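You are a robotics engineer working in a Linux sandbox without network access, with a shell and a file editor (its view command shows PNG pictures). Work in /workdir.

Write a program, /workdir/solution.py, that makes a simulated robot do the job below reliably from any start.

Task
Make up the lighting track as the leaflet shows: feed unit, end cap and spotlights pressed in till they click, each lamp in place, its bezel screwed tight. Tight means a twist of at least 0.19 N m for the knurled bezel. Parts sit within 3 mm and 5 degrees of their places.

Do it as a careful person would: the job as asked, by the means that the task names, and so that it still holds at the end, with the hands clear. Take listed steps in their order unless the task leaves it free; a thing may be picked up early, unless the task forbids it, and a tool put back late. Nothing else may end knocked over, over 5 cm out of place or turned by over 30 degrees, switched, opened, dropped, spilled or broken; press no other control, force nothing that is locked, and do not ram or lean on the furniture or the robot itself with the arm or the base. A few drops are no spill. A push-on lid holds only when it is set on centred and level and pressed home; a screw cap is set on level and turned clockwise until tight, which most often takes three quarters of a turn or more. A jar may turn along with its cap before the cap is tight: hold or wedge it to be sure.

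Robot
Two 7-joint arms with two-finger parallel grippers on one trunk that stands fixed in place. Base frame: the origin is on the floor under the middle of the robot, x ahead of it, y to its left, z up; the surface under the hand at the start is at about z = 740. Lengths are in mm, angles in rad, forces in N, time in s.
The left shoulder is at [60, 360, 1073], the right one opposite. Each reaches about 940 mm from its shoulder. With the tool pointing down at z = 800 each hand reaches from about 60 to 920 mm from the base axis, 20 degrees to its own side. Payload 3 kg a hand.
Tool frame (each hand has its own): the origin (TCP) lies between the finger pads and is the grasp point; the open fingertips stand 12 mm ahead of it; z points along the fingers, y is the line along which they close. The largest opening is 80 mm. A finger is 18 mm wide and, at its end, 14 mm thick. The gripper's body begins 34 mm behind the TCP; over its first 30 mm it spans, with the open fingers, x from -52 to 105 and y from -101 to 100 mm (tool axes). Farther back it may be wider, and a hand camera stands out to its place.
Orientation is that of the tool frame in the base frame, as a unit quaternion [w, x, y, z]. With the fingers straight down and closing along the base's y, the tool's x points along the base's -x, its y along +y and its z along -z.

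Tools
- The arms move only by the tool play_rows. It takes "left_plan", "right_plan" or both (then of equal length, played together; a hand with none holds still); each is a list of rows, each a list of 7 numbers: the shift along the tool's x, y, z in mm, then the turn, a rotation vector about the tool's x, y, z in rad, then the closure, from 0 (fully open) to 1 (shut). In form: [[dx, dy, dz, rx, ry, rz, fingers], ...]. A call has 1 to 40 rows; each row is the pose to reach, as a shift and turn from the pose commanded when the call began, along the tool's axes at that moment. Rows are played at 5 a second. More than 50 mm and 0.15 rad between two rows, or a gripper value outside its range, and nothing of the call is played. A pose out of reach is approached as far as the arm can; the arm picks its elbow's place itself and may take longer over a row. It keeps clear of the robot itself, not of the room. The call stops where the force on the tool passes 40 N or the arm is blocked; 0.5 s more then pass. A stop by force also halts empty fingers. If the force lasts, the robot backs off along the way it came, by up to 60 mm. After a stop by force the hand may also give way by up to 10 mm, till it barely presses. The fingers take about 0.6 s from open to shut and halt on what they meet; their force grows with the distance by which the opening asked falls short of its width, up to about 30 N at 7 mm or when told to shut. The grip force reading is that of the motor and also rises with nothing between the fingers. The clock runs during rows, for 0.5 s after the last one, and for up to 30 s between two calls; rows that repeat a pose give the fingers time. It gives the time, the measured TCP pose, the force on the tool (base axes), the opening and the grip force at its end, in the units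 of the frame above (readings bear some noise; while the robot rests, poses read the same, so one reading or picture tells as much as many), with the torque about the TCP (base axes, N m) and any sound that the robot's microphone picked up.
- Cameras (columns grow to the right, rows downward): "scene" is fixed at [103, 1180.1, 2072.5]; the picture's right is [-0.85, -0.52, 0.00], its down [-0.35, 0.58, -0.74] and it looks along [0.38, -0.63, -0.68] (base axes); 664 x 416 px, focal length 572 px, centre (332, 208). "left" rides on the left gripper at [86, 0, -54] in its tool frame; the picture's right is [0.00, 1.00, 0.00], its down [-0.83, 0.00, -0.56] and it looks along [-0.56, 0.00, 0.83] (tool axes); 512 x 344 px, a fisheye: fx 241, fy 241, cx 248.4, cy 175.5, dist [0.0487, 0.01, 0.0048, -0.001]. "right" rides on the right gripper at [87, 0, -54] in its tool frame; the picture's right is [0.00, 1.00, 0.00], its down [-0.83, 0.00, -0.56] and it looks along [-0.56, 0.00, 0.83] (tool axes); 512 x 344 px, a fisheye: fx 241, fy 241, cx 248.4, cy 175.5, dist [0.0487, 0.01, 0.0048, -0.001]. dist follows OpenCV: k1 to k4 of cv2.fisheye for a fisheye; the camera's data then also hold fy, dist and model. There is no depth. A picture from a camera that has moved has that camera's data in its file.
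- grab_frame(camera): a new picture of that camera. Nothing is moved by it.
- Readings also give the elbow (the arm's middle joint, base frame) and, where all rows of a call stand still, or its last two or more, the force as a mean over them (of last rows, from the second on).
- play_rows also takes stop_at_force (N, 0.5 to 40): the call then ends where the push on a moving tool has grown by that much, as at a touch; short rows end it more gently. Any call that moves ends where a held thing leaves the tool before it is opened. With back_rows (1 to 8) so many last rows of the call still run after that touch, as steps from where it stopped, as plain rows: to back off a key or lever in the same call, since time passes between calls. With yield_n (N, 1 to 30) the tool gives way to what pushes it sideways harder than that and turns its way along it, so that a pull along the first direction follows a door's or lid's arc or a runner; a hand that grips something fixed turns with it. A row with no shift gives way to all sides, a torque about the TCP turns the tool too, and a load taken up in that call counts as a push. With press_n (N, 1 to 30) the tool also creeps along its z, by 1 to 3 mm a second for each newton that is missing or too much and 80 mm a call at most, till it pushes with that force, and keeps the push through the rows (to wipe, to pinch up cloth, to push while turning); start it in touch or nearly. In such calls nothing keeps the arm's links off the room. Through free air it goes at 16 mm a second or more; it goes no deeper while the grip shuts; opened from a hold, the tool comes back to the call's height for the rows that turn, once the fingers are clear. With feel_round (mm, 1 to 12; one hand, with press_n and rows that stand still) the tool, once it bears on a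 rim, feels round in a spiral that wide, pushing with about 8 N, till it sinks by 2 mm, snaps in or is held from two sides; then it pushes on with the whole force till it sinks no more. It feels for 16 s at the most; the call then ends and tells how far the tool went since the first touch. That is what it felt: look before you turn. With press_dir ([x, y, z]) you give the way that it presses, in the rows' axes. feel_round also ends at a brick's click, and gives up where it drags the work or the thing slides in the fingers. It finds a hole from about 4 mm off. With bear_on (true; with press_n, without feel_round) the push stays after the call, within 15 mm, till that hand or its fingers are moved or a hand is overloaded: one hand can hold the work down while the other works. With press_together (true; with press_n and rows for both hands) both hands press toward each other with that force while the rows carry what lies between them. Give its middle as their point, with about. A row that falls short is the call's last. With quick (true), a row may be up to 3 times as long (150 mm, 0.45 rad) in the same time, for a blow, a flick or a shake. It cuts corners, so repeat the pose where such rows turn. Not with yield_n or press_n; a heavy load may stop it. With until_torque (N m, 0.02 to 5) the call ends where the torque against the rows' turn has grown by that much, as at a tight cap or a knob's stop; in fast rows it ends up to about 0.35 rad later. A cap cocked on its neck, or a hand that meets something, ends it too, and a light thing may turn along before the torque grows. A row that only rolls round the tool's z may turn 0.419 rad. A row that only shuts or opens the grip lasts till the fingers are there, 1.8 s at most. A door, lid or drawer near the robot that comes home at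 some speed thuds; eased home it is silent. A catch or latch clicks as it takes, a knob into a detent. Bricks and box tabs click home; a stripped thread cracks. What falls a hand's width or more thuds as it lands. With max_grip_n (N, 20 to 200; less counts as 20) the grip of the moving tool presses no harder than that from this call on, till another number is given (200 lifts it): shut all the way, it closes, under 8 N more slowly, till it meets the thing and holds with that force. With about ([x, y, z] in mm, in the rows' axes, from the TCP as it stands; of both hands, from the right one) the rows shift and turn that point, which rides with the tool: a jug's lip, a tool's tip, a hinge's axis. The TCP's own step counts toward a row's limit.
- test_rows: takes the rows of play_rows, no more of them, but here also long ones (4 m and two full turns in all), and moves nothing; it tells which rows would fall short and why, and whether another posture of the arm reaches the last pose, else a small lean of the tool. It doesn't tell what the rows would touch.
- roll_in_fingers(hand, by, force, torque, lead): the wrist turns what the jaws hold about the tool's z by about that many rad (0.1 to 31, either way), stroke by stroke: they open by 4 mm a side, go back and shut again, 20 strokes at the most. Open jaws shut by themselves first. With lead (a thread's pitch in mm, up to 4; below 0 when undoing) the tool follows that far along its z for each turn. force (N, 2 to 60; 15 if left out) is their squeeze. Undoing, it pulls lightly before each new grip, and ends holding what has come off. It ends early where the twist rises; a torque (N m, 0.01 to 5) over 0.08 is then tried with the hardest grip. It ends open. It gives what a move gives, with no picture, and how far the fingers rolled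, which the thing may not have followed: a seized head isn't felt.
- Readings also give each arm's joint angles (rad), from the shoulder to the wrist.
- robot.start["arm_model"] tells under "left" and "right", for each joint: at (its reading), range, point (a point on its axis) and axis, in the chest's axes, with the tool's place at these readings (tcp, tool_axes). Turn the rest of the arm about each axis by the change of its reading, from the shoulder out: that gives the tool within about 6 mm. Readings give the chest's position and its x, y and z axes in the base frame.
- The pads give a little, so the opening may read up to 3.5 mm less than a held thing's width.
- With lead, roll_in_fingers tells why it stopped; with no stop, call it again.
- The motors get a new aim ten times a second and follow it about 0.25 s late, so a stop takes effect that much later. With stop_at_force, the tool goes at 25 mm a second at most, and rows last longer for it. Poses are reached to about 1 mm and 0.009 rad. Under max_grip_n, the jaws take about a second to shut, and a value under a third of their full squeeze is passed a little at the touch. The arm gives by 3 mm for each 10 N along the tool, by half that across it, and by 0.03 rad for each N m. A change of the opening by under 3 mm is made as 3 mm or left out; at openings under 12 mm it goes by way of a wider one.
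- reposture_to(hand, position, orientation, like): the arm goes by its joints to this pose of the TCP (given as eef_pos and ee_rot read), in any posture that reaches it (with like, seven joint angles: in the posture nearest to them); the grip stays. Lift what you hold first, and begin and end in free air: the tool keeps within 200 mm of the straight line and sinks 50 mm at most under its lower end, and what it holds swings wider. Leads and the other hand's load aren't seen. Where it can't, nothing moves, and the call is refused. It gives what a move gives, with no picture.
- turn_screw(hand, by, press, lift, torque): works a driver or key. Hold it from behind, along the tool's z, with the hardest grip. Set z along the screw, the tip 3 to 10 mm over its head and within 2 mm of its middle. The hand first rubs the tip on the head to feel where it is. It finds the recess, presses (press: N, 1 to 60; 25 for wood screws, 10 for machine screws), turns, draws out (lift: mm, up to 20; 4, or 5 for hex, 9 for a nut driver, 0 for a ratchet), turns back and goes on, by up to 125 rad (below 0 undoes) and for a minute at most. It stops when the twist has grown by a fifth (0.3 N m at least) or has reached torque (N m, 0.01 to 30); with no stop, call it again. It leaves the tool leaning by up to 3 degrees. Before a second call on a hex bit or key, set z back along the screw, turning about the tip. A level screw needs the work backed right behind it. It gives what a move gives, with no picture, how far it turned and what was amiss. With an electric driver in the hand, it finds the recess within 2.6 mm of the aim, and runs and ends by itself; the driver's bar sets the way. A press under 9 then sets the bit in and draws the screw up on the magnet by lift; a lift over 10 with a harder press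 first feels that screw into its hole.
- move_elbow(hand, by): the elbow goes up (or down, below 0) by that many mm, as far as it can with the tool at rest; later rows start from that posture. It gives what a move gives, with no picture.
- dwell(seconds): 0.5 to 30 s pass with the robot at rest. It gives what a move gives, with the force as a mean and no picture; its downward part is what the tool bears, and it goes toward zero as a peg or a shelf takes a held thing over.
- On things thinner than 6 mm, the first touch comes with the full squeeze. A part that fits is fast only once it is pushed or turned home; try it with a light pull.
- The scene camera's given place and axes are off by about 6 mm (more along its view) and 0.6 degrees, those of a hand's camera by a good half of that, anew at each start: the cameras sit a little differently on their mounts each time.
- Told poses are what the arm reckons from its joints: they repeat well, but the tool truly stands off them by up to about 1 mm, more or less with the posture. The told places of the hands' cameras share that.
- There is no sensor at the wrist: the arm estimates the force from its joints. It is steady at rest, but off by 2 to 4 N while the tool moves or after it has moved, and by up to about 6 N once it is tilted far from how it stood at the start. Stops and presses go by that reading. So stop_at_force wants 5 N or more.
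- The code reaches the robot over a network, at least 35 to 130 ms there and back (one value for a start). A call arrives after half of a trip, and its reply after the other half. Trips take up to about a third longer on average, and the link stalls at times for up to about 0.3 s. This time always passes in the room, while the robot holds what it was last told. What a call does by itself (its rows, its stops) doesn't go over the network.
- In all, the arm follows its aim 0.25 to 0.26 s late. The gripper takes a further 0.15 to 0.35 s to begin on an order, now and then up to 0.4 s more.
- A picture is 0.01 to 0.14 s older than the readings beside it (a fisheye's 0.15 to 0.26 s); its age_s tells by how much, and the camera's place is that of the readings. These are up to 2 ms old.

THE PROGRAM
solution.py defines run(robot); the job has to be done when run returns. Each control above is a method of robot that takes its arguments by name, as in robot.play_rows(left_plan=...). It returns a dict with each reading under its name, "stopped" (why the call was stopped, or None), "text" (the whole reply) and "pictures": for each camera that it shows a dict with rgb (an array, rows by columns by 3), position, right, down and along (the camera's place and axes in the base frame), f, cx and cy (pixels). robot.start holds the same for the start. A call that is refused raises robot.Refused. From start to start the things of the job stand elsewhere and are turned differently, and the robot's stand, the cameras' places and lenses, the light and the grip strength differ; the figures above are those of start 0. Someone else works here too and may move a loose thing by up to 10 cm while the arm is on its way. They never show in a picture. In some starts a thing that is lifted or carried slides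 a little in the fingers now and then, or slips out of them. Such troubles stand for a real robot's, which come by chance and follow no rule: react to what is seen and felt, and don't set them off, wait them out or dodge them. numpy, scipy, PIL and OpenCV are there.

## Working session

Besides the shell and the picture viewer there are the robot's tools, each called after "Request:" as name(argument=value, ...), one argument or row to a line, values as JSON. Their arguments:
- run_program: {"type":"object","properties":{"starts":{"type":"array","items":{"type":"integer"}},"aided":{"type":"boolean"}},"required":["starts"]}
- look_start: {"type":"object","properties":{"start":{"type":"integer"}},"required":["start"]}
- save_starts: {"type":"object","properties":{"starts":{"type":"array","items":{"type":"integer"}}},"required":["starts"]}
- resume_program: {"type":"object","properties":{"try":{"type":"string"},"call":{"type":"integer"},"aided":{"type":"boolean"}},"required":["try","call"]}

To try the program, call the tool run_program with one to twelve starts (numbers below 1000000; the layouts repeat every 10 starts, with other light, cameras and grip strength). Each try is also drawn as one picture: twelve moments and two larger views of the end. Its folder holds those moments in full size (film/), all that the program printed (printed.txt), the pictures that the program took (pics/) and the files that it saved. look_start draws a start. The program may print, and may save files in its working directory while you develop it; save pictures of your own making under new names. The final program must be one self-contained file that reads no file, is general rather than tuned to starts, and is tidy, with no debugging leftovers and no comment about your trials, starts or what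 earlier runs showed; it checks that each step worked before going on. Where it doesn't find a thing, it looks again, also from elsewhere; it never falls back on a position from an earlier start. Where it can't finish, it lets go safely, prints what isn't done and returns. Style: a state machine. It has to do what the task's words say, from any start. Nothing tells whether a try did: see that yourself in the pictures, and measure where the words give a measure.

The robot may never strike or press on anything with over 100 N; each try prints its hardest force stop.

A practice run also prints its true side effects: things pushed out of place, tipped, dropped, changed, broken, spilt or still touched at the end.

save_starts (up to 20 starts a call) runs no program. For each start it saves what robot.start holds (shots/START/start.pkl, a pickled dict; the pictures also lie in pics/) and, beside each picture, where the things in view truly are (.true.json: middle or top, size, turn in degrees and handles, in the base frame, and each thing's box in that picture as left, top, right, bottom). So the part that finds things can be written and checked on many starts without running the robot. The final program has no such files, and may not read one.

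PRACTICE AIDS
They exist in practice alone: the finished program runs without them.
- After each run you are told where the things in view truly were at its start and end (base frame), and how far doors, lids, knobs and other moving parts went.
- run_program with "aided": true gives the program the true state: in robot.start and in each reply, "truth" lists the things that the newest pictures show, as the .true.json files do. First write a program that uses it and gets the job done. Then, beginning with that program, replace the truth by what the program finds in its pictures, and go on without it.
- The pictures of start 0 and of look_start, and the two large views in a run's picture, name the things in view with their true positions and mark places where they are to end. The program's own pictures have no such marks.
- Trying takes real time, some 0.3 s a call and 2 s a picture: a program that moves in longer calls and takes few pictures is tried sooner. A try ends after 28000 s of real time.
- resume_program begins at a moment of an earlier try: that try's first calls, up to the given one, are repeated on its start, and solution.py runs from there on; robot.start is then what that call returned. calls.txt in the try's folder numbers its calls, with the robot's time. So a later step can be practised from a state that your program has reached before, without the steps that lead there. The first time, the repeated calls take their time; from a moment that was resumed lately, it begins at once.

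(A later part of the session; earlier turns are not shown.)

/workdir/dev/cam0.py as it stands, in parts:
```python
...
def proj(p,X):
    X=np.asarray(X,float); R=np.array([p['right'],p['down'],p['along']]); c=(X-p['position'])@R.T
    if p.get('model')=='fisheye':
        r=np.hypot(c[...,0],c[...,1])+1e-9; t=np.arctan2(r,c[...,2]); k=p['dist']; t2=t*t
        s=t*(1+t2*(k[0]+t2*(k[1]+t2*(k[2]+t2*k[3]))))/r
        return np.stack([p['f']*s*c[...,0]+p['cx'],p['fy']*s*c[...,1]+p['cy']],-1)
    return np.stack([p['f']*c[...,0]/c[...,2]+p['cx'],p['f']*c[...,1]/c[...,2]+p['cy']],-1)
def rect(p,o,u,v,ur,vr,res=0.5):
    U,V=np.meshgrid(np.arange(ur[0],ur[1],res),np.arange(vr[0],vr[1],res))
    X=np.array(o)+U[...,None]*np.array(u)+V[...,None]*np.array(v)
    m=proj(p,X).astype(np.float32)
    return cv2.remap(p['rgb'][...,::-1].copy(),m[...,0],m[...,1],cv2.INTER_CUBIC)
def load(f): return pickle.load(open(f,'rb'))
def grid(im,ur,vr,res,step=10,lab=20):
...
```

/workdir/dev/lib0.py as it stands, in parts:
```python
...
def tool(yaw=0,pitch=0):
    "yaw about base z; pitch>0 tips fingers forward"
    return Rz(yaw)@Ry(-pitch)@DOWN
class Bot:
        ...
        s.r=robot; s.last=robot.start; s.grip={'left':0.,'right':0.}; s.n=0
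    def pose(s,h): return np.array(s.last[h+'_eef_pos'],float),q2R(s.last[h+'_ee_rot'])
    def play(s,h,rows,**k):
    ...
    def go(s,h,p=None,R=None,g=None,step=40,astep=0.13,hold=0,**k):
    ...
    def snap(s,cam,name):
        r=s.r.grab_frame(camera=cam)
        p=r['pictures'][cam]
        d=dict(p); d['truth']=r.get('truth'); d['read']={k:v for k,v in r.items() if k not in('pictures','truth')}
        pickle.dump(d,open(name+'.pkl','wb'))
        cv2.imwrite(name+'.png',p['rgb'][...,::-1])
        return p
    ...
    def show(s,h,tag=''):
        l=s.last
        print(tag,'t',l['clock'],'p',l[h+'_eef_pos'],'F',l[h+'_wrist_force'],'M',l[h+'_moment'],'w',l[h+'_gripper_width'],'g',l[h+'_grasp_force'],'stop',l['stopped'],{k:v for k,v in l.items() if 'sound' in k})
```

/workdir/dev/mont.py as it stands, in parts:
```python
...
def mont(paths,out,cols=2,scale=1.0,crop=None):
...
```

View /workdir/v/a.png

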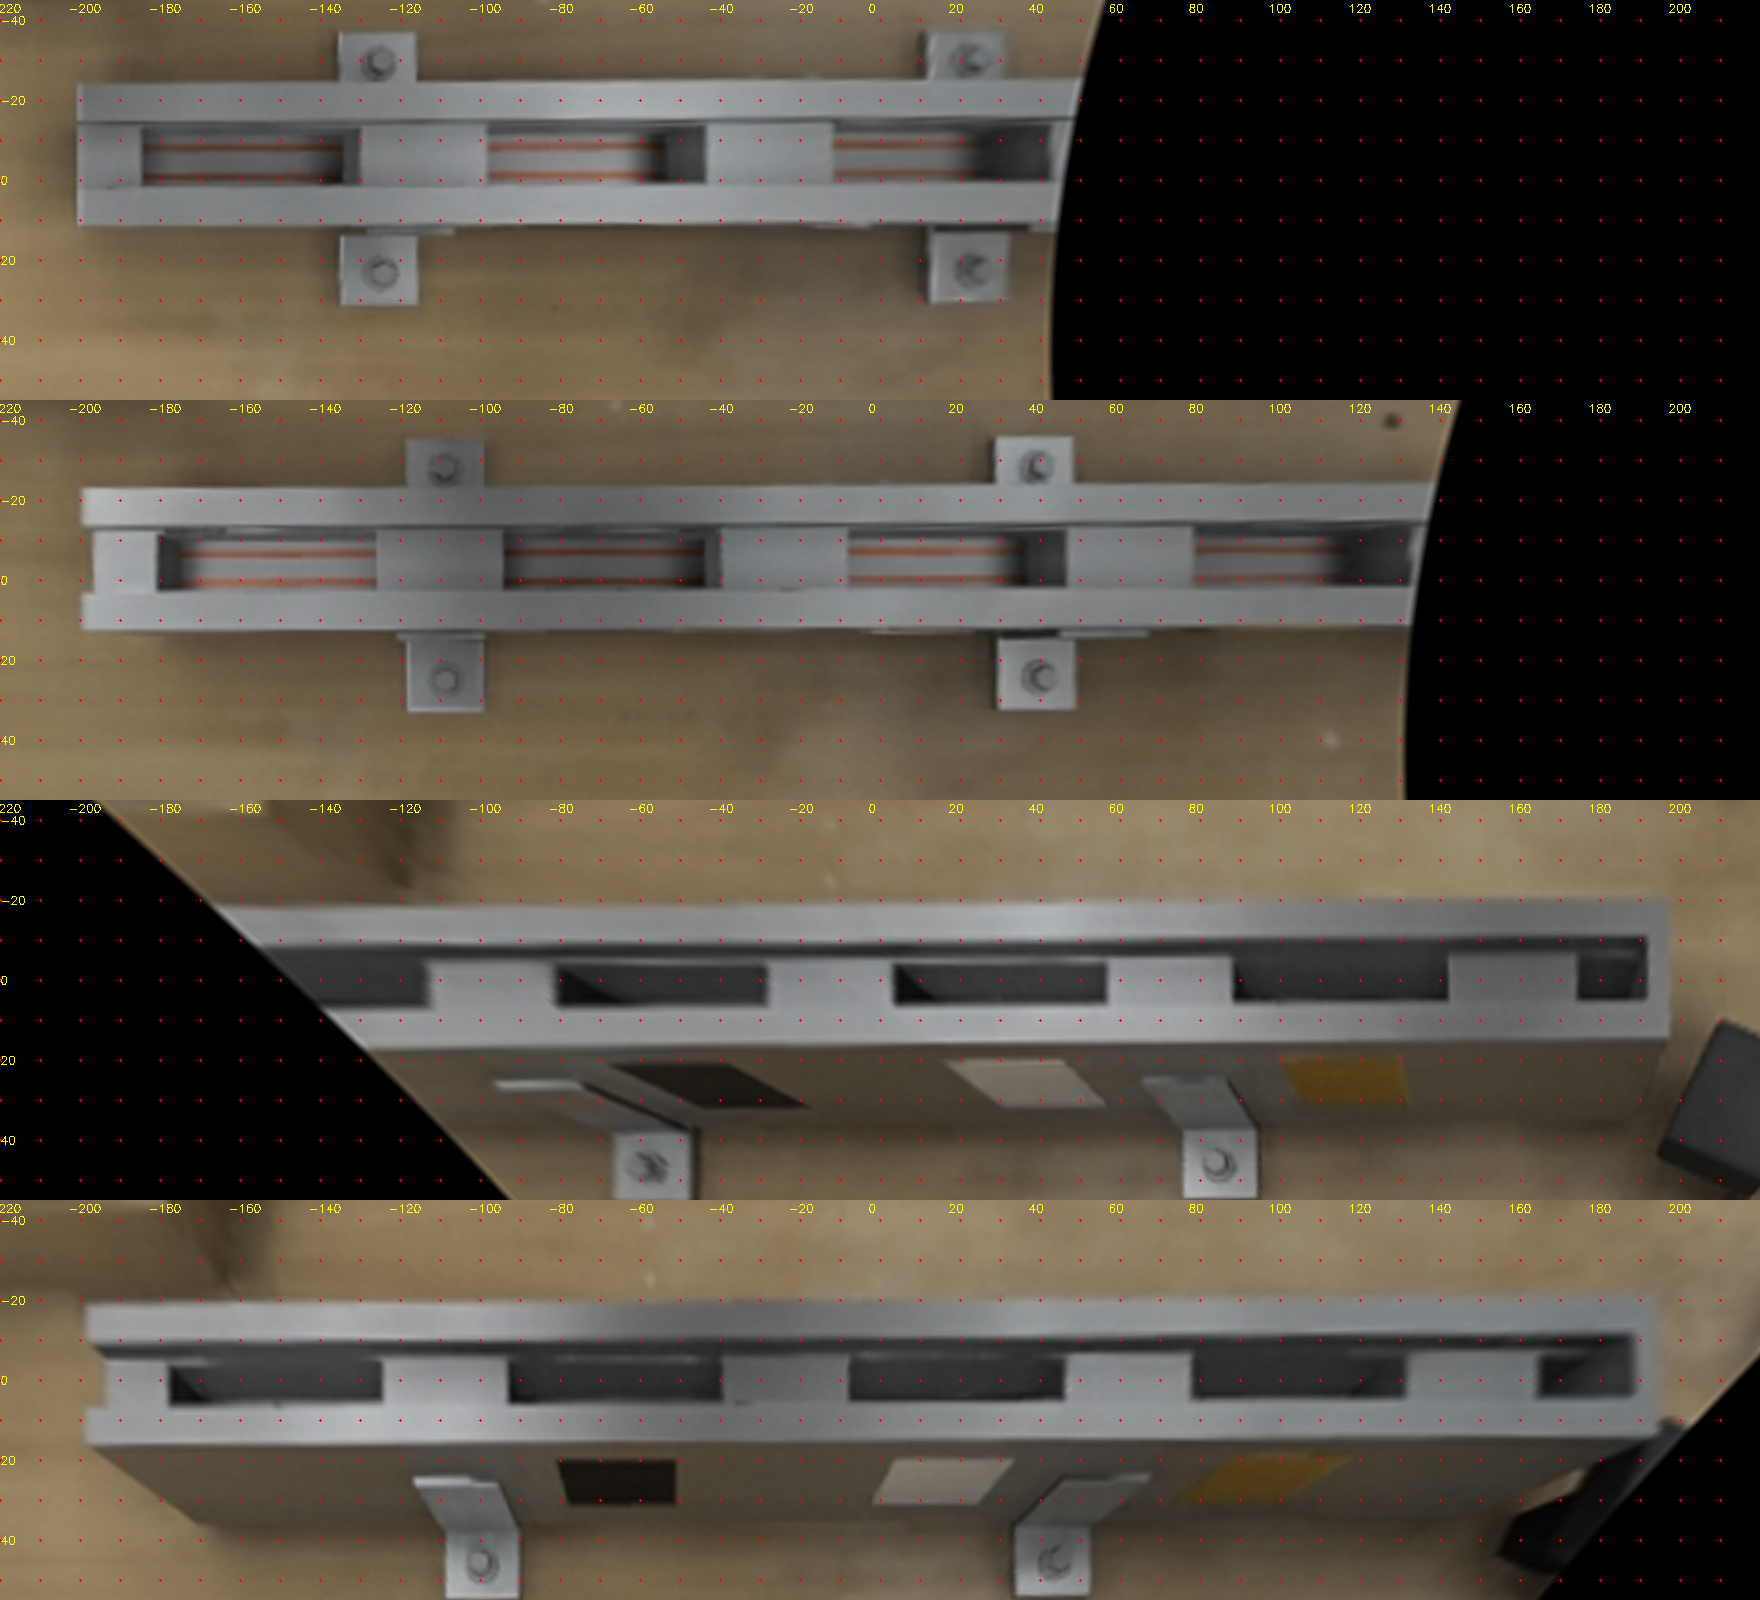

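```bash
cd /workdir; cat > dev/eng.py <<'E'
import numpy as np, cv2, pickle
from scipy.spatial.transform import Rotation as Rot
from scipy.optimize import least_squares
def rot(v): return Rot.from_rotvec(np.asarray(v,float)).as_matrix()
def frame(p=(0,0,0),R=None):
    T=np.eye(4); T[:3,3]=p
    if R is not None: T[:3,:3]=R
    return T
def app(T,X): return np.asarray(X,float)@T[:3,:3].T+T[:3,3]
inv=np.linalg.inv
def q2R(q): return Rot.from_quat([q[1],q[2],q[3],q[0]]).as_matrix()
def box(x0,x1,y0,y1,z0,z1): return ('box',np.array([x0,y0,z0],float),np.array([x1,y1,z1],float))
def tube(r,z0,z1,bore=0): return ('tube',r,z0,z1,bore)
def spans(s,o,d,grow):
    d=np.where(np.abs(d)<1e-9,1e-9,d)
    if s[0]=='box':
        a=(s[1]-grow-o)/d; b=(s[2]+grow-o)/d
        return np.minimum(a,b).max(1),np.maximum(a,b).min(1)
    _,r,z0,z1,bore=s
    A=d[:,0]**2+d[:,1]**2; B=o[0]*d[:,0]+o[1]*d[:,1]; C=o[0]**2+o[1]**2
    def roots(r):
        q=B*B-A*(C-r*r); h=np.sqrt(np.maximum(q,0))
        return np.where(q>0,(-B-h)/A,np.inf),np.where(q>0,(-B+h)/A,-np.inf)
    t0,t1=roots(r+grow); a=(z0-grow-o[2])/d[:,2]; b=(z1+grow-o[2])/d[:,2]
    t0=np.maximum(t0,np.minimum(a,b)); t1=np.minimum(t1,np.maximum(a,b))
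    if bore:
        i0,i1=roots(bore-grow); t0=np.where((i0<=t0)&(t0<i1),i1,t0)
    return t0,t1
def hidden(eye,X,solids,T,grow):
    Ti=inv(T); o=app(Ti,eye); d=app(Ti,X)-o; h=np.zeros(len(X),bool)
    for s in solids:
        t0,t1=spans(s,o,d,grow); h|=(t0<t1)&(t0<1)&(t1>0)
    return h
def hand(w):
    S=[box(-20,20,-102,102,-60,-34)]
    for s in(-1,1):
        for a,b,z0,z1 in[(-1,15,-7,12),(9,22,-17,-5),(11,28,-36,-15)]:
            y=sorted([s*(w/2+a),s*(w/2+b)]); S.append(box(-11,11,y[0],y[1],z0,z1))
    return S
class View:
    def __init__(s,p,h=None,read=None):
        s.p=p; s.rgb=p['rgb']; s.h=h; read=read or p.get('read')
        s.T=frame(p['position'],np.array([p['right'],p['down'],p['along']]).T)
        s.T[:3,:3]=Rot.from_matrix(s.T[:3,:3]).as_matrix()
        s.tool=frame(read[h+'_eef_pos'],q2R(read[h+'_ee_rot'])); s.w=read[h+'_gripper_width']
        f=np.log(cv2.GaussianBlur(s.rgb.astype(np.float32),(0,0),0.6)+25)
        l=f.mean(2,keepdims=True); s.feat=l+2*cv2.GaussianBlur(f-l,(0,0),0.8)
    def cam(s,c): return s.T@frame(c[:3],rot(np.asarray(c[3:])/200))
    def proj(s,X,c):
        p=s.p; q=app(inv(s.cam(c)),X)
        r=np.hypot(q[...,0],q[...,1])+1e-9; t=np.arctan2(r,q[...,2]); k=p['dist']; t2=t*t
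        g=t*(1+t2*(k[0]+t2*(k[1]+t2*(k[2]+t2*k[3]))))/r
        return np.stack([p['f']*g*q[...,0]+p['cx'],p['fy']*g*q[...,1]+p['cy']],-1)
    def inside(s,u):
        H,W=s.rgb.shape[:2]
        return (u[:,0]>5)&(u[:,0]<W-6)&(u[:,1]>5)&(u[:,1]<H-6)&(np.hypot(u[:,0]-s.p['cx'],u[:,1]-s.p['cy'])<262)
    def edge(s,u,n,reach):
        t=np.stack([-n[:,1],n[:,0]],1); k=np.arange(-reach-1,reach+1.01,.5); prof=0
        for a in(-1.5,0,1.5):
            m=(u[:,None]+k[None,:,None]*n[:,None]+a*t[:,None]).astype(np.float32)
            prof=prof+cv2.remap(s.feat,m[...,0],m[...,1],cv2.INTER_CUBIC)/3
        g=np.sqrt(((prof[:,2:]-prof[:,:-2])**2).mean(2)); k=k[1:-1]
        a,b,c=g[:,:-2],g[:,1:-1],g[:,2:]; peak=(b>=a)&(b>c)
        off=k[1:-1]+.25*(a-c)/np.minimum(a-2*b+c,-1e-9)
        sc=peak*np.minimum(b,.25)*np.exp(-.5*(k[1:-1]/(.7*reach))**2); j=sc.argmax(1); i=np.arange(len(u))
        return np.where(peak[i,j],off[i,j],0),b[i,j]*peak[i,j]
def line(a,b,n):
    a=np.array(a,float);b=np.array(b,float); t=(np.arange(n)+1)/(n+1)
    return np.c_[a+t[:,None]*(b-a),np.tile((b-a)/np.linalg.norm(b-a),(n,1))]
def circle(r,z,n=48,c=(0,0)):
    a=np.arange(n)*2*np.pi/n
    return np.c_[c[0]+r*np.cos(a),c[1]+r*np.sin(a),np.full(n,z),-np.sin(a),np.cos(a),np.zeros(n)]
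def flanks(r,z0,z1,eye,n=8):
    a=np.arctan2(eye[1],eye[0]); b=np.arccos(min(1,r/np.hypot(eye[0],eye[1])))
    return np.vstack([line((r*np.cos(t),r*np.sin(t),z0),(r*np.cos(t),r*np.sin(t),z1),n) for t in(a-b,a+b)])
def loop(pts,step=4):
    return np.vstack([line(a,b,n) for a,b,n in zip(pts,pts[1:]+pts[:1],step)])
def rectl(x0,x1,y0,y1,z,nx,ny): return loop([(x0,y0,z),(x1,y0,z),(x1,y1,z),(x0,y1,z)],[nx,ny,nx,ny])
def bundle(views,build,x0,reaches=(6,4,3,2,2),draw=None,prior=None):
    """build(x,view)->(edges,solids,T,corr)"""
    names=list(x0); x=np.array([x0[k] for k in names],float); xs=x.copy()
    D=lambda x:dict(zip(names,x))
    for reach in reaches:
        obs=[]
        for v in views:
            E,S,T,c=build(D(x),v); X=app(T,E[:,:3]); eye=v.cam(c)[:3,3]
            u=v.proj(X,c); t=v.proj(app(T,E[:,:3]+.5*E[:,3:]),c)-u; t/=np.linalg.norm(t,axis=1)[:,None]+1e-9; n=np.c_[-t[:,1],t[:,0]]
            ok=v.inside(u)&~hidden(eye,X,S,T,-.3)&~hidden(eye,X,hand(v.w),v.tool,2)
            i=np.nonzero(ok)[0]
            if len(i)==0: obs.append(None); continue
            off,g=v.edge(u[i],n[i],reach); keep=g>.03
            obs.append((i[keep],(u[i]+off[:,None]*n[i])[keep],n[i][keep],np.sqrt(np.minimum(g[keep]/.12,1)),u[i]))
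        def res(x):
            out=[]
            for v,o in zip(views,obs):
                if o is None: continue
                E,S,T,c=build(D(x),v); out.append(((v.proj(app(T,E[o[0],:3]),c)-o[1])*o[2]).sum(1)*o[3])
            out.append((x-xs)*np.array([(prior or {}).get(k,.05) for k in names]))
            return np.concatenate(out)
        r=least_squares(res,x,loss='cauchy',f_scale=max(.25,reach/6),diff_step=None,max_nfev=12); x=r.x
    print('median res',np.median(np.abs(r.fun)),len(r.fun))
    if draw is not None:
        for v,o in zip(views,obs):
            im=cv2.resize(v.rgb[...,::-1],None,fx=3,fy=3,interpolation=cv2.INTER_CUBIC)
            if o is not None:
                for q in o[4]: cv2.circle(im,tuple(np.round(q*3+1).astype(int)),1,(0,0,255),-1)
                for q in o[1]: cv2.circle(im,tuple(np.round(q*3+1).astype(int)),1,(0,255,0),-1)
            draw.append(im[::-1,::-1])
    return D(x)
def loadv(f,h): return View(pickle.load(open(f,'rb')),h)
E
cat > dev/fit_track.py <<'E'
import sys; sys.path.insert(0,'/workdir/dev')
from eng import *; from mont import mont
def track(g):
    L,W,H,w,hd=g['L'],g['W'],g['H'],g['w'],g['hd']; E=[];S=[]
    cuts=[-L,g['a'],g['a']+g['len']]
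    for k in(1,2,3): cuts+=[g['a']+k*g['pitch'],g['a']+k*g['pitch']+g['len']]
    cuts+=[g['b']]
    for s in(-1,1):
        E+=[line((-L,s*W,H),(L,s*W,H),60),line((-L,s*w,H),(g['e'],s*w,H),60),line((-L,s*w,H),(-L,s*W,H),2)]
        y=sorted([s*w,s*W]); S.append(box(-L,L,y[0],y[1],0,H))
        for x in(-L,L): E.append(line((x,s*W,5),(x,s*W,H),5))
    E+=[line((L,-W,H),(L,W,H),8),line((g['e'],-w,H),(g['e'],w,H),4)]; S.append(box(g['e'],L,-w,w,0,H))
    for a,b in zip(cuts[::2],cuts[1::2]):
        E+=[line((a,-w,hd),(a,w,hd),5),line((b,-w,hd),(b,w,hd),5)]; S.append(box(a,b,-w-1,w+1,0,hd))
    for k in(1,2,3):
        c=g['a']+k*g['pitch']+g['len']/2
        E.append(loop([(c-g['sw'],-W-.2,g['s0']),(c+g['sw'],-W-.2,g['s0']),(c+g['sw'],-W-.2,g['s1']),(c-g['sw'],-W-.2,g['s1'])],[6,4,6,4]))
    for c in(g['b0'],g['b1']):
        for s in(-1,1):
            E+=[line((c-g['bw'],s*g['by'],g['bz']),(c+g['bw'],s*g['by'],g['bz']),5)]+[line((c+t*g['bw'],s*(W+3),g['bz']),(c+t*g['bw'],s*g['by'],g['bz']),5) for t in(-1,1)]
    return np.vstack(E),S
G=dict(L=200,W=18,H=40,w=8,hd=34,a=-184,len=56,pitch=88,b=168,e=194,sw=15,s0=14,s1=34,b0=-112,b1=64,bw=11,by=42,bz=2)
def build(g,v):
    E,S=track(g); return E,S,frame((g['x'],g['y'],g['z']),rot([0,0,-np.pi/2+g['yaw']/200])),[g[f'c{i}'] for i in range(6)]
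if __name__=='__main__':
    views=[loadv(f'runs/004_start0/{n}.pkl','left') for n in 'top0 top1 top4 obl0 obl1 obl2 obl3 feed0 feed1'.split()]
    x0=dict(x=720,y=147,z=740,yaw=0,**{f'c{i}':0 for i in range(6)})
    x1=bundle(views,lambda g,v:build({**G,**g},v),x0,(10,8,6,4)); print({k:round(v,2) for k,v in x1.items()})
    d=[]; x2=bundle(views,build,{**G,**x1},(6,4,3,2,2),d); print({k:round(float(v),2) for k,v in x2.items()})
    mont([d[1],d[4]],'v/a.png',1,1,(0,330,1536,750))
E
time python3 dev/fit_track.py
```

```text
Traceback (most recent call last):
  File "/workdir/dev/fit_track.py", line 26, in <module>
    views=[loadv(f'runs/004_start0/{n}.pkl','left') for n in 'top0 top1 top4 obl0 obl1 obl2 obl3 feed0 feed1'.split()]
           ~~~~~^^^^^^^^^^^^^^^^^^^^^^^^^^^^^^^^^^^
  File "/workdir/dev/eng.py", line 110, in loadv
    def loadv(f,h): return View(pickle.load(open(f,'rb')),h)
                           ~~~~^^^^^^^^^^^^^^^^^^^^^^^^^^^^^
  File "/workdir/dev/eng.py", line 45, in __init__
    s.tool=frame(read[h+'_eef_pos'],q2R(read[h+'_ee_rot'])); s.w=read[h+'_gripper_width']
                 ~~~~^^^^^^^^^^^^^^
KeyError: 'left_eef_pos'

real	0m1.106s
user	0m0.960s
sys	0m0.124s
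```

View /workdir/v/a.png

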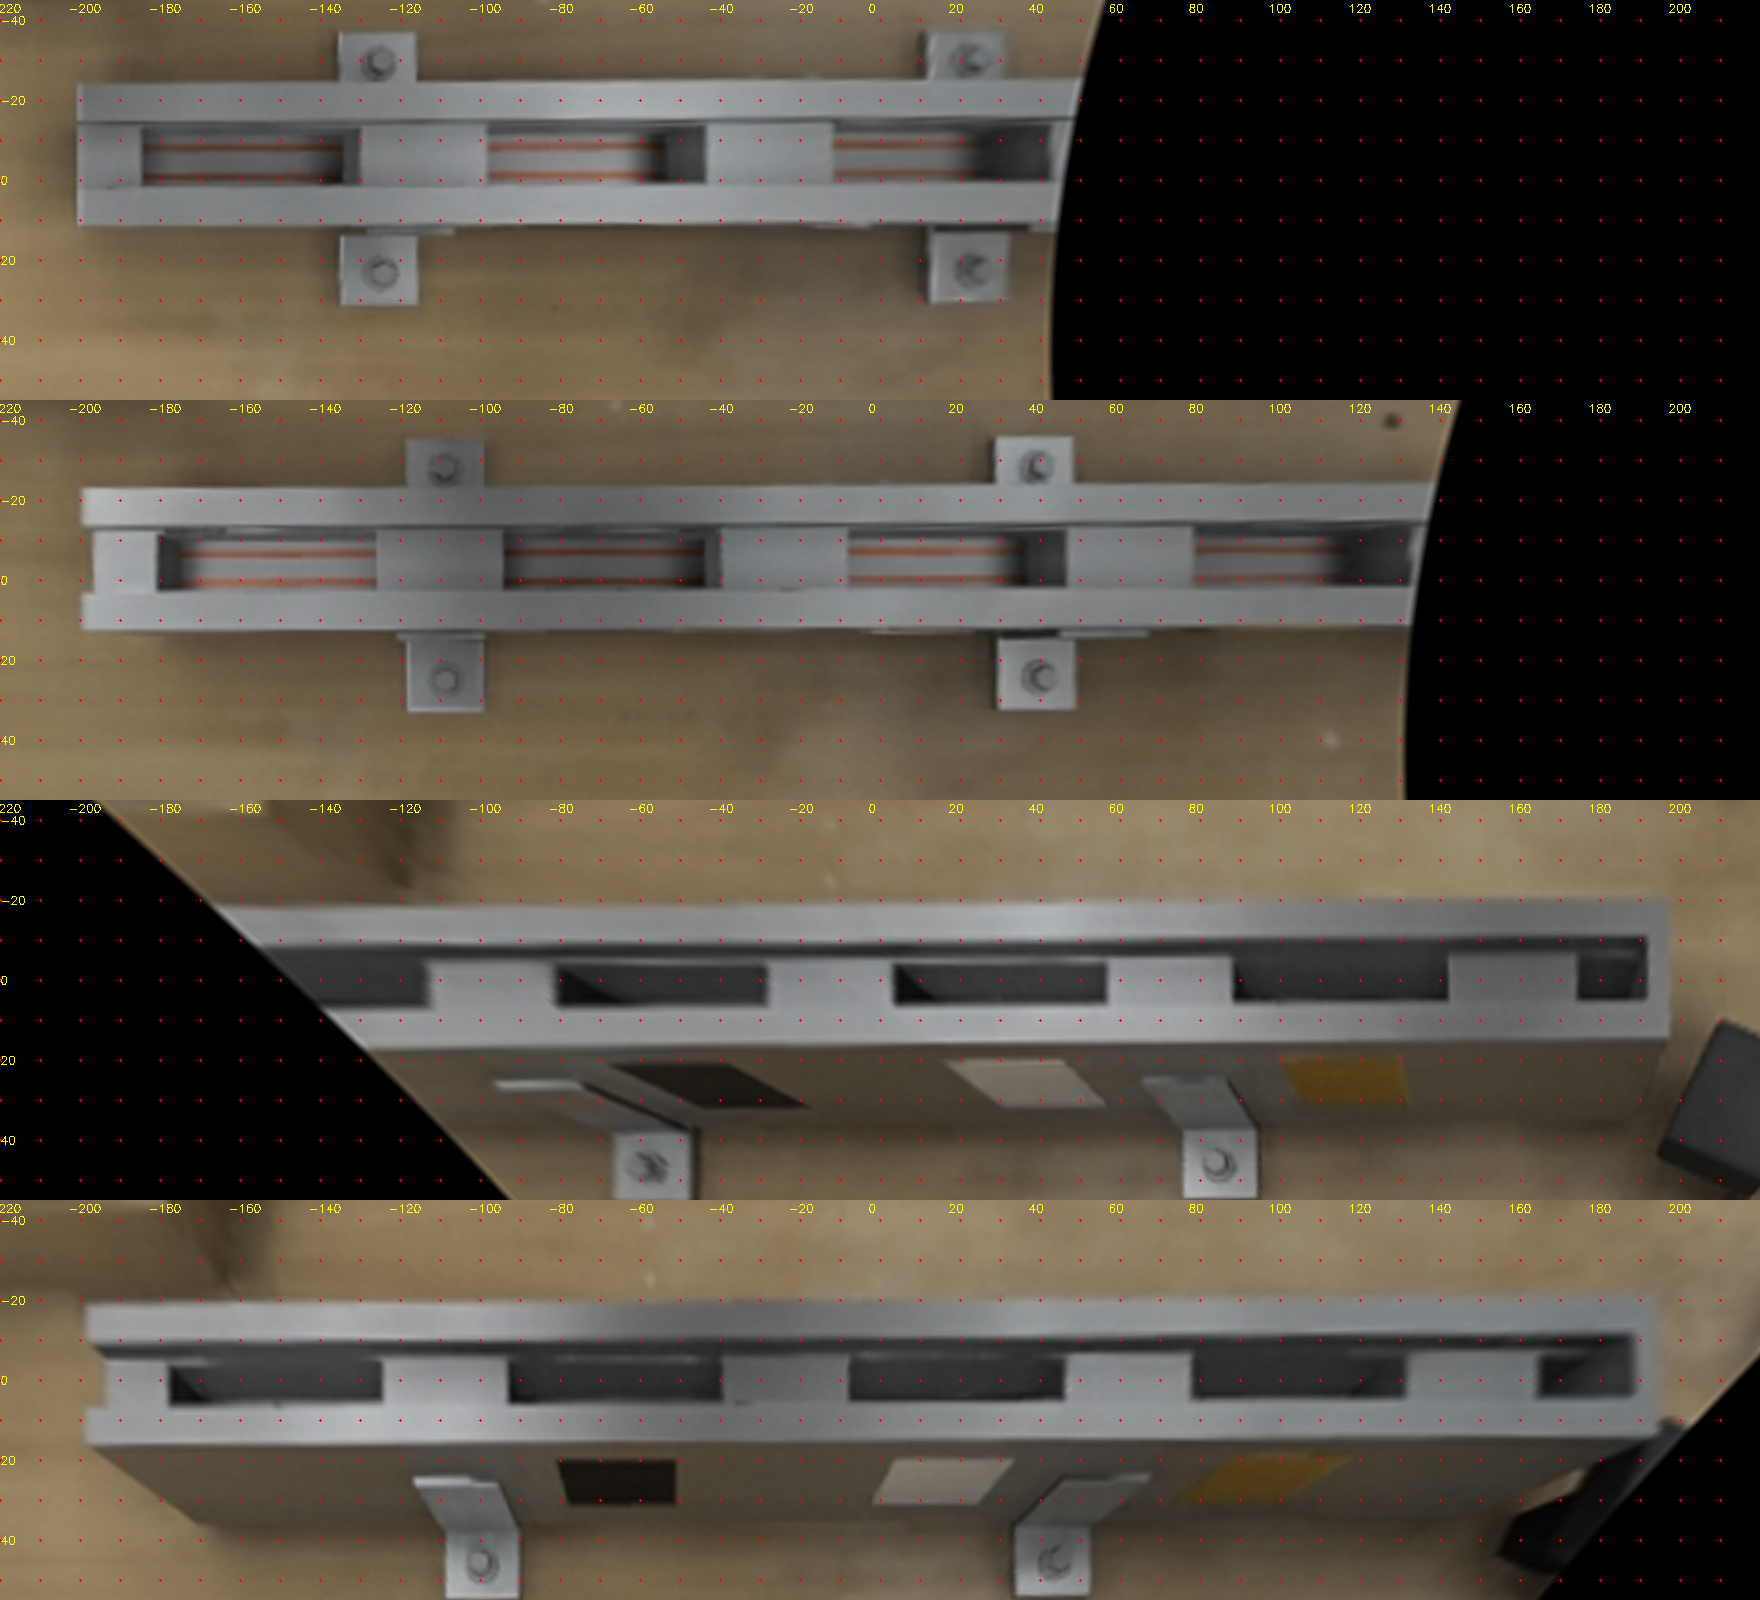

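```bash
cd /workdir; python3 - <<'E'
import sys; sys.path.insert(0,'dev')
from eng import *
np.set_printoptions(precision=4,suppress=True)
print(pickle.load(open('runs/004_start0/top0.pkl','rb'))['read'])
for s in (0,1,2,13,17):
    d=pickle.load(open(f'shots/{s}/start.pkl','rb'))
    for h in('left','right'):
        v=View(d['pictures'][h],h,d); M=inv(v.tool)@v.T; print(s,h,M[:3,3],Rot.from_matrix(M[:3,:3]).as_rotvec())
E
python3 - <<'E'
import re
s=open('/workdir/dev/eng.py').read()
s=s.replace("s.tool=frame(read[h+'_eef_pos'],q2R(read[h+'_ee_rot'])); s.w=read[h+'_gripper_width']",
"""if h+'_eef_pos' in read: s.tool=frame(read[h+'_eef_pos'],q2R(read[h+'_ee_rot'])); s.w=read[h+'_gripper_width']
        else: s.tool=s.T@inv(frame((86.5,.5,-54),np.array([[0,1,0],[-.8273,0,-.5618],[-.5618,0,.8273]]).T)); s.w=80""")
open('/workdir/dev/eng.py','w').write(s)
s=open('/workdir/dev/lib0.py').read()
s=s.replace("for k,v in r.items() if k not in('pictures','truth')","for k,v in s.last.items() if k not in('pictures','truth')")
open('/workdir/dev/lib0.py','w').write(s)
E
time python3 dev/fit_track.py
```

```text
{'stopped': None, 'text': 'taken', 'taken': ''}
0 left [ 86.1006   0.2278 -53.8   ] [-0.4672 -0.4674  1.5207]
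0 right [ 87.002   0.926 -53.9  ] [-0.4683 -0.4689  1.5198]
1 left [ 86.0008   0.328  -53.8   ] [-0.4655 -0.4674  1.5209]
1 right [ 86.7   1.1 -54.1] [-0.4658 -0.4682  1.5202]
2 left [ 85.9   0.1 -53.4] [-0.4676 -0.4677  1.5199]
2 right [ 86.5   0.7 -54. ] [-0.4676 -0.4675  1.52  ]
13 left [ 86.2072  -0.6    -53.5277] [-0.4671 -0.4667  1.52  ]
13 right [ 86.1   0.4 -54.1] [-0.4663 -0.4661  1.5207]
17 left [ 86.5   0.7 -53.6] [-0.4678 -0.4687  1.5183]
17 right [ 87.5   0.2 -54. ] [-0.4686 -0.4693  1.5183]
median res 0.4771815929887549 2744
{'x': np.float64(730.81), 'y': np.float64(148.94), 'z': np.float64(738.09), 'yaw': np.float64(-0.52), 'c0': np.float64(2.8), 'c1': np.float64(6.45), 'c2': np.float64(4.61), 'c3': np.float64(-0.1), 'c4': np.float64(-1.07), 'c5': np.float64(1.38)}
median res 0.2992273321730665 2848
{'L': 199.87, 'W': 18.14, 'H': 38.26, 'w': 8.22, 'hd': 33.61, 'a': -183.06, 'len': 56.54, 'pitch': 89.88, 'b': 177.36, 'e': 193.95, 'sw': 16.0, 's0': 14.22, 's1': 32.32, 'b0': -109.91, 'b1': 69.83, 'bw': 11.97, 'by': 41.74, 'bz': 5.34, 'x': 725.47, 'y': 188.45, 'z': 737.42, 'yaw': -0.58, 'c0': 39.52, 'c1': -0.06, 'c2': 2.86, 'c3': -1.08, 'c4': -0.57, 'c5': 1.49}
real	0m27.275s
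user	0m34.567s
sys	0m0.157s
```

```bash
cd /workdir; cat > dev/exp2.py <<'E'
SH={'left':np.array([60,360,1073.]),'right':np.array([60,-360,1073.])}
def reach(h,p,R):
    d=np.array(p)-207*R[:,2]-SH[h]; a=d@R[:,2]; return np.hypot(np.linalg.norm(d-a*R[:,2])-88,a)
def view(b,h,name,tg,d,yaw,pitch):
    R=tool(yaw,pitch); along=R@np.array([-.5618,0,.8273]); p=np.array(tg)-along*d-R@np.array([86,0,-54.])
    if reach(h,p,R)>712: print('skip',name,reach(h,p,R)); return
    b.go(h,p,R,hold=2); b.show(h,name); print('  err',np.round(b.pose(h)[0]-p,1),np.round(Rot.from_matrix(b.pose(h)[1]@R.T).as_rotvec(),3),round(reach(h,p,R)))
    b.snap(h,name)
def run(robot):
    b=Bot(robot)
    b.go('right',[450,-450,1100])
    for i,(y,d,yaw,pi) in enumerate([(150,330,0,0),(150,220,0,-.3),(240,230,-.7,0),(240,230,-1.4,0),(150,230,-2.0,0),(240,230,-1.2,-.4),(60,200,0,.2),(150,230,.7,0),(150,230,1.3,0),(240,230,1.3,-.4)]):
        view(b,'left',f'L{i}',(722,y,778),d,yaw,pi)
    b.go('left',[600,400,1050],tool())
    for i,(d,yaw,pi) in enumerate([(260,0,0),(260,.8,0),(260,1.5,0),(240,.4,.4),(260,-.8,0),(280,-1.6,0),(270,.3,-.5)]):
        view(b,'left',f'B{i}',(708,502,800),d,yaw,pi)
    b.go('left',[450,450,1100],tool())
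    for i,(y,d,yaw,pi) in enumerate([(0,330,0,0),(0,200,0,0),(0,200,.7,0),(0,200,1.4,0),(0,200,.5,.4),(0,200,-.7,0.)]):
        view(b,'right',f'R{i}',(722,y,778),d,yaw,pi)
    for i,(d,yaw,pi) in enumerate([(200,0,0),(160,.8,0),(160,1.5,0),(160,.3,.5),(160,-.7,0),(160,-1.4,0)]):
        view(b,'right',f'P{i}',(700,-146,760),d,yaw,pi)
    for i,(d,yaw,pi) in enumerate([(170,0,.6),(170,-.4,.75),(190,.6,.6),(190,1.1,.6)]):
        view(b,'right',f'C{i}',(841,-5,760),d,yaw,pi)
E
cat dev/lib0.py dev/exp2.py > solution.py
```

```text
(no output)
```

Request:
run_program(
  starts=[1],
  aided=true,
)

```text
start 1: the program ran to its end; ended at 85 s after 67 calls; force stops 0; side effects: none; picture: runs/006_start1/film.png
truly, at the start (base frame, mm): lamp module middle [594.0, -140.0, 756.0], turned -64.0 degrees; lamp module middle [701.0, -229.0, 756.0], turned -83.0 degrees; lamp module middle [675.0, -68.0, 756.0], turned -63.0 degrees; track feed unit middle [684.0, 442.0, 778.0], turned -70.0 degrees; track end cap middle [841.0, -5.0, 754.0], turned -113.0 degrees; spotlight body middle [731.0, 562.0, 806.0], turned -70.0 degrees; knurled bezel middle [728.0, -318.0, 754.0], turned -88.0 degrees; spotlight body middle [651.0, 532.0, 806.0], turned -70.0 degrees; knurled bezel middle [703.0, -146.0, 754.0], turned -74.0 degrees; spotlight body middle [765.0, 472.0, 806.0], turned -70.0 degrees; knurled bezel middle [808.0, -136.0, 754.0], turned -75.0 degrees
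truly, at the end (base frame, mm): lamp module middle [594.0, -140.0, 756.0], turned -64.0 degrees; lamp module middle [701.0, -229.0, 756.0], turned -83.0 degrees; lamp module middle [675.0, -68.0, 756.0], turned -63.0 degrees; track feed unit middle [684.0, 442.0, 778.0], turned -70.0 degrees; track end cap middle [841.0, -5.0, 754.0], turned -113.0 degrees; spotlight body middle [731.0, 562.0, 806.0], turned -70.0 degrees; knurled bezel middle [728.0, -318.0, 754.0], turned -88.0 degrees; spotlight body middle [651.0, 532.0, 806.0], turned -70.0 degrees; knurled bezel middle [703.0, -146.0, 754.0], turned -74.0 degrees; spotlight body middle [765.0, 472.0, 806.0], turned -70.0 degrees; knurled bezel middle [808.0, -136.0, 754.0], turned -75.0 degrees; leaflet middle [1045.0, 95.0, 873.0], turned -106.0 degrees; slotted block middle [708.0, 502.0, 751.0], turned -70.0 degrees
one {}
  err [ 0.4  0.3 -0.2] [ 0.001  0.004 -0.005] 607
skip B6 720.5001607811081
R0 t 48.0 p [622.3, -0.2, 997.1] F [0.4, -1.3, -1.4] M [-0.07, -0.17, -0.1] w 80.1 g 0.0 stop None {}
  err [-0.3 -0.2  0.1] [0. 0. 0.] 595
R1 t 49.9 p [696.2, -0.3, 889.7] F [0.4, -0.8, -2.3] M [0.0, -0.19, -0.17] w 80.1 g 0.0 stop None {}
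  err [ 0.6 -0.3  0.2] [0. 0. 0.] 643
R2 t 52.1 p [701.1, -16.9, 889.3] F [0.2, 0.4, -2.6] M [0.11, 0.07, 0.07] w 80.1 g 0.0 stop None {}
  err [-0.7  0.1 -0.2] [-0.003 -0.003  0.002] 640
R3 t 54.4 p [717.7, -25.6, 889.3] F [-1.2, 0.4, -0.6] M [-0.18, -0.23, -0.22] w 80.1 g 0.1 stop None {}
  err [ 0.2  0.4 -0.2] [ 0.002  0.001 -0.003] 650
R4 t 57.0 p [662.4, -32.6, 871.6] F [-0.2, -0.5, -1.0] M [0.18, 0.07, -0.13] w 80.1 g 0.1 stop None {}
  err [-0.2 -0.2  1.2] [0.    0.005 0.001] 526
R5 t 60.1 p [701.8, 16.8, 888.8] F [0.1, -0.8, -2.1] M [-0.02, -0.06, -0.12] w 80.1 g 0.0 stop None {}
  err [-0.  -0.2 -0.7] [ 0.002 -0.005  0.002] 657
P0 t 62.4 p [673.1, -145.7, 871.3] F [-0.1, -0.1, -1.2] M [-0.02, -0.01, -0.29] w 80.1 g 0.1 stop None {}
  err [-0.5  0.3 -0.2] [-0.004 -0.002  0.   ] 562
P1 t 64.9 p [698.1, -149.2, 838.2] F [-0.6, -0.9, -1.3] M [0.02, -0.23, -0.01] w 80.1 g 0.2 stop None {}
  err [ 0.8 -0.4 -0.2] [ 0.002  0.005 -0.003] 584
P2 t 67.1 p [699.2, -149.9, 838.9] F [0.0, -0.9, -2.1] M [-0.03, -0.1, -0.02] w 80.1 g 0.0 stop None {}
  err [-0.5 -0.   0.5] [-0.002 -0.004  0.001] 586
P3 t 70.2 p [660.6, -158.1, 826.9] F [-0.2, -1.8, -2.1] M [0.17, 0.04, 0.11] w 80.1 g 0.1 stop None {}
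  err [-0.2  0.  -0. ] [0.003 0.002 0.003] 470
P4 t 73.0 p [697.0, -143.0, 838.4] F [-0.5, -1.0, -2.1] M [0.07, -0.26, -0.09] w 80.1 g 0.1 stop None {}
  err [-0.   0.5  0. ] [-0.001  0.003 -0.002] 585
P5 t 75.3 p [699.3, -142.4, 838.7] F [0.4, -1.4, -2.1] M [0.25, -0.16, -0.12] w 80.1 g 0.0 stop None {}
  err [-0.  -0.2  0.3] [0.001 0.002 0.001] 588
C0 t 78.8 p [784.9, -5.6, 825.5] F [-0.9, -1.1, -0.6] M [-0.06, -0.05, -0.08] w 80.1 g 0.1 stop None {}
  err [ 0.7 -0.6 -0.6] [ 0.001 -0.001 -0.002] 637
C1 t 80.7 p [780.3, 21.1, 817.2] F [-0.4, -1.8, -0.3] M [-0.03, 0.09, 0.06] w 80.1 g 0.1 stop None {}
  err [0.1 0.4 0.3] [-0.004 -0.006  0.001] 663
C2 t 83.4 p [778.9, -47.7, 834.0] F [-1.0, -1.5, -2.3] M [0.12, -0.01, -0.03] w 80.1 g 0.0 stop None {}
  err [ 0.1 -0.1  0.5] [ 0.004  0.    -0.002] 607
C3 t 85.3 p [806.1, -72.8, 832.4] F [-0.6, 0.5, -1.4] M [-0.24, 0.07, -0.25] w 80.1 g 0.0 stop None {}
  err [-0.7 -0.6 -1.1] [-0.001  0.004 -0.   ] 644
```

```bash
cd /workdir; grep skip runs/006_start1/printed.txt; cat > dev/t1.py <<'E'
import sys,glob; sys.path.insert(0,'/workdir/dev')
from fit_track import *
G.update(H=38,w=8.2,hd=33.5,a=-183,len=56.4,pitch=90,b=177,e=194,sw=16,s0=14,s1=32,b0=-110,b1=70,bw=12,by=42,bz=4)
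r=lambda x:{k:round(float(v),2) for k,v in x.items()}
for h,pat in(('left','L'),('right','R')):
    views=[loadv(f,h) for f in sorted(glob.glob(f'runs/006_start1/{pat}?.pkl'))]
    x0=dict(x=724,y=147,z=740,yaw=0,**{f'c{i}':0 for i in range(6)})
    x1=bundle(views,lambda g,v:build({**G,**g},v),x0,(10,8,6,4,2)); print(r(x1))
    d=[]; x2=bundle(views,build,{**G,**x1},(3,2,2),d); print(r(x2))
    for v in views:
        y=bundle([v],lambda g,v:build({**x2,**g},v),{k:x2[k] for k in('x','y','z','yaw')},(3,2)); print(r(y))
    if h=='left': mont([d[1],d[3]],'v/a.png',1,.8)
E
time python3 dev/t1.py 2>&1 | grep -v '^median res.* ...$'
```

```text
skip B6 720.5001607811081
median res 0.33916694859920093 3571
{'x': 724.92, 'y': 149.04, 'z': 737.7, 'yaw': -0.43, 'c0': -2.56, 'c1': 0.93, 'c2': 3.32, 'c3': 0.48, 'c4': 2.8, 'c5': 0.39}
median res 0.24280256192116118 3585
{'L': 200.22, 'W': 18.4, 'H': 37.43, 'w': 7.98, 'hd': 32.33, 'a': -182.53, 'len': 56.11, 'pitch': 89.91, 'b': 178.4, 'e': 193.98, 'sw': 16.07, 's0': 14.45, 's1': 33.03, 'b0': -109.73, 'b1': 70.18, 'bw': 12.05, 'by': 41.74, 'bz': 4.42, 'x': 724.93, 'y': 149.15, 'z': 737.75, 'yaw': -0.45, 'c0': -2.38, 'c1': 0.43, 'c2': 3.42, 'c3': 0.23, 'c4': 2.66, 'c5': 0.47}
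{'x': 724.74, 'y': 149.33, 'z': 737.79, 'yaw': -0.45}
{'x': 724.91, 'y': 148.82, 'z': 738.17, 'yaw': -0.34}
{'x': 725.15, 'y': 149.29, 'z': 737.84, 'yaw': -0.61}
{'x': 724.89, 'y': 148.92, 'z': 737.66, 'yaw': -0.37}
{'x': 725.08, 'y': 149.18, 'z': 738.22, 'yaw': -0.44}
{'x': 724.74, 'y': 149.74, 'z': 738.17, 'yaw': -0.6}
{'x': 724.93, 'y': 149.44, 'z': 737.55, 'yaw': -0.38}
{'x': 725.09, 'y': 149.01, 'z': 737.57, 'yaw': -0.43}
{'x': 725.08, 'y': 149.38, 'z': 737.21, 'yaw': -0.47}
{'x': 724.79, 'y': 149.15, 'z': 737.32, 'yaw': -0.51}
median res 0.24806688435049037 2051
{'x': 725.28, 'y': 150.35, 'z': 736.32, 'yaw': -0.73, 'c0': -0.52, 'c1': -0.76, 'c2': 4.2, 'c3': 0.27, 'c4': -0.74, 'c5': 0.48}
median res 0.18448518238396605 2046
{'L': 200.84, 'W': 18.27, 'H': 37.97, 'w': 8.08, 'hd': 32.95, 'a': -183.25, 'len': 56.5, 'pitch': 90.23, 'b': 178.51, 'e': 194.98, 'sw': 15.93, 's0': 14.06, 's1': 32.22, 'b0': -110.0, 'b1': 70.36, 'bw': 11.88, 'by': 41.74, 'bz': 4.74, 'x': 725.3, 'y': 151.01, 'z': 736.71, 'yaw': -0.49, 'c0': -0.73, 'c1': -0.33, 'c2': 2.95, 'c3': 0.33, 'c4': -0.63, 'c5': 0.34}
{'x': 725.1, 'y': 150.82, 'z': 736.86, 'yaw': -0.39}
{'x': 725.96, 'y': 151.15, 'z': 736.37, 'yaw': -0.24}
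{'x': 724.98, 'y': 150.82, 'z': 736.99, 'yaw': -0.48}
{'x': 725.36, 'y': 150.88, 'z': 736.66, 'yaw': -0.61}
{'x': 725.37, 'y': 151.59, 'z': 736.58, 'yaw': -0.18}
{'x': 725.0, 'y': 151.11, 'z': 736.92, 'yaw': -0.17}
real	0m22.615s
user	0m29.696s
sys	0m0.238s
```

```bash
cd /workdir; python3 - <<'E'
import sys; sys.path.insert(0,'dev')
from cam0 import *; from mont import mont
ims=[]
def side(f,c,ur,vr,res,dz=0):
    p=load(f); d=np.array(c)-p['position']; d[2]=0; d/=np.linalg.norm(d)
    return grid(rect(p,c,(d[1],-d[0],0),(0,0,-1),ur,vr,res),ur,vr,res,10,10)
a=side('runs/004_start0/white0.pkl',(815,485,762),(-50,50),(-120,20),.2)
b=side('runs/004_start0/feed1.pkl',(815,389,762),(-50,50),(-120,20),.2)
c=np.vstack([side('runs/006_start1/C1.pkl',(841,-5,740),(-50,50),(-55,15),.2),side('runs/006_start1/C3.pkl',(841,-5,740),(-50,50),(-55,15),.2)])
d=np.vstack([side('runs/004_start0/wbez1.pkl',(758,-174,740),(-50,50),(-55,15),.2),side('runs/004_start0/green1.pkl',(612,-40,740),(-50,50),(-55,15),.2)])
c=(255*(c/255.)**.6).astype(np.uint8)
mont([a,b,c,d],'v/a.png',4,1)
E
```

```text
(no output)
```

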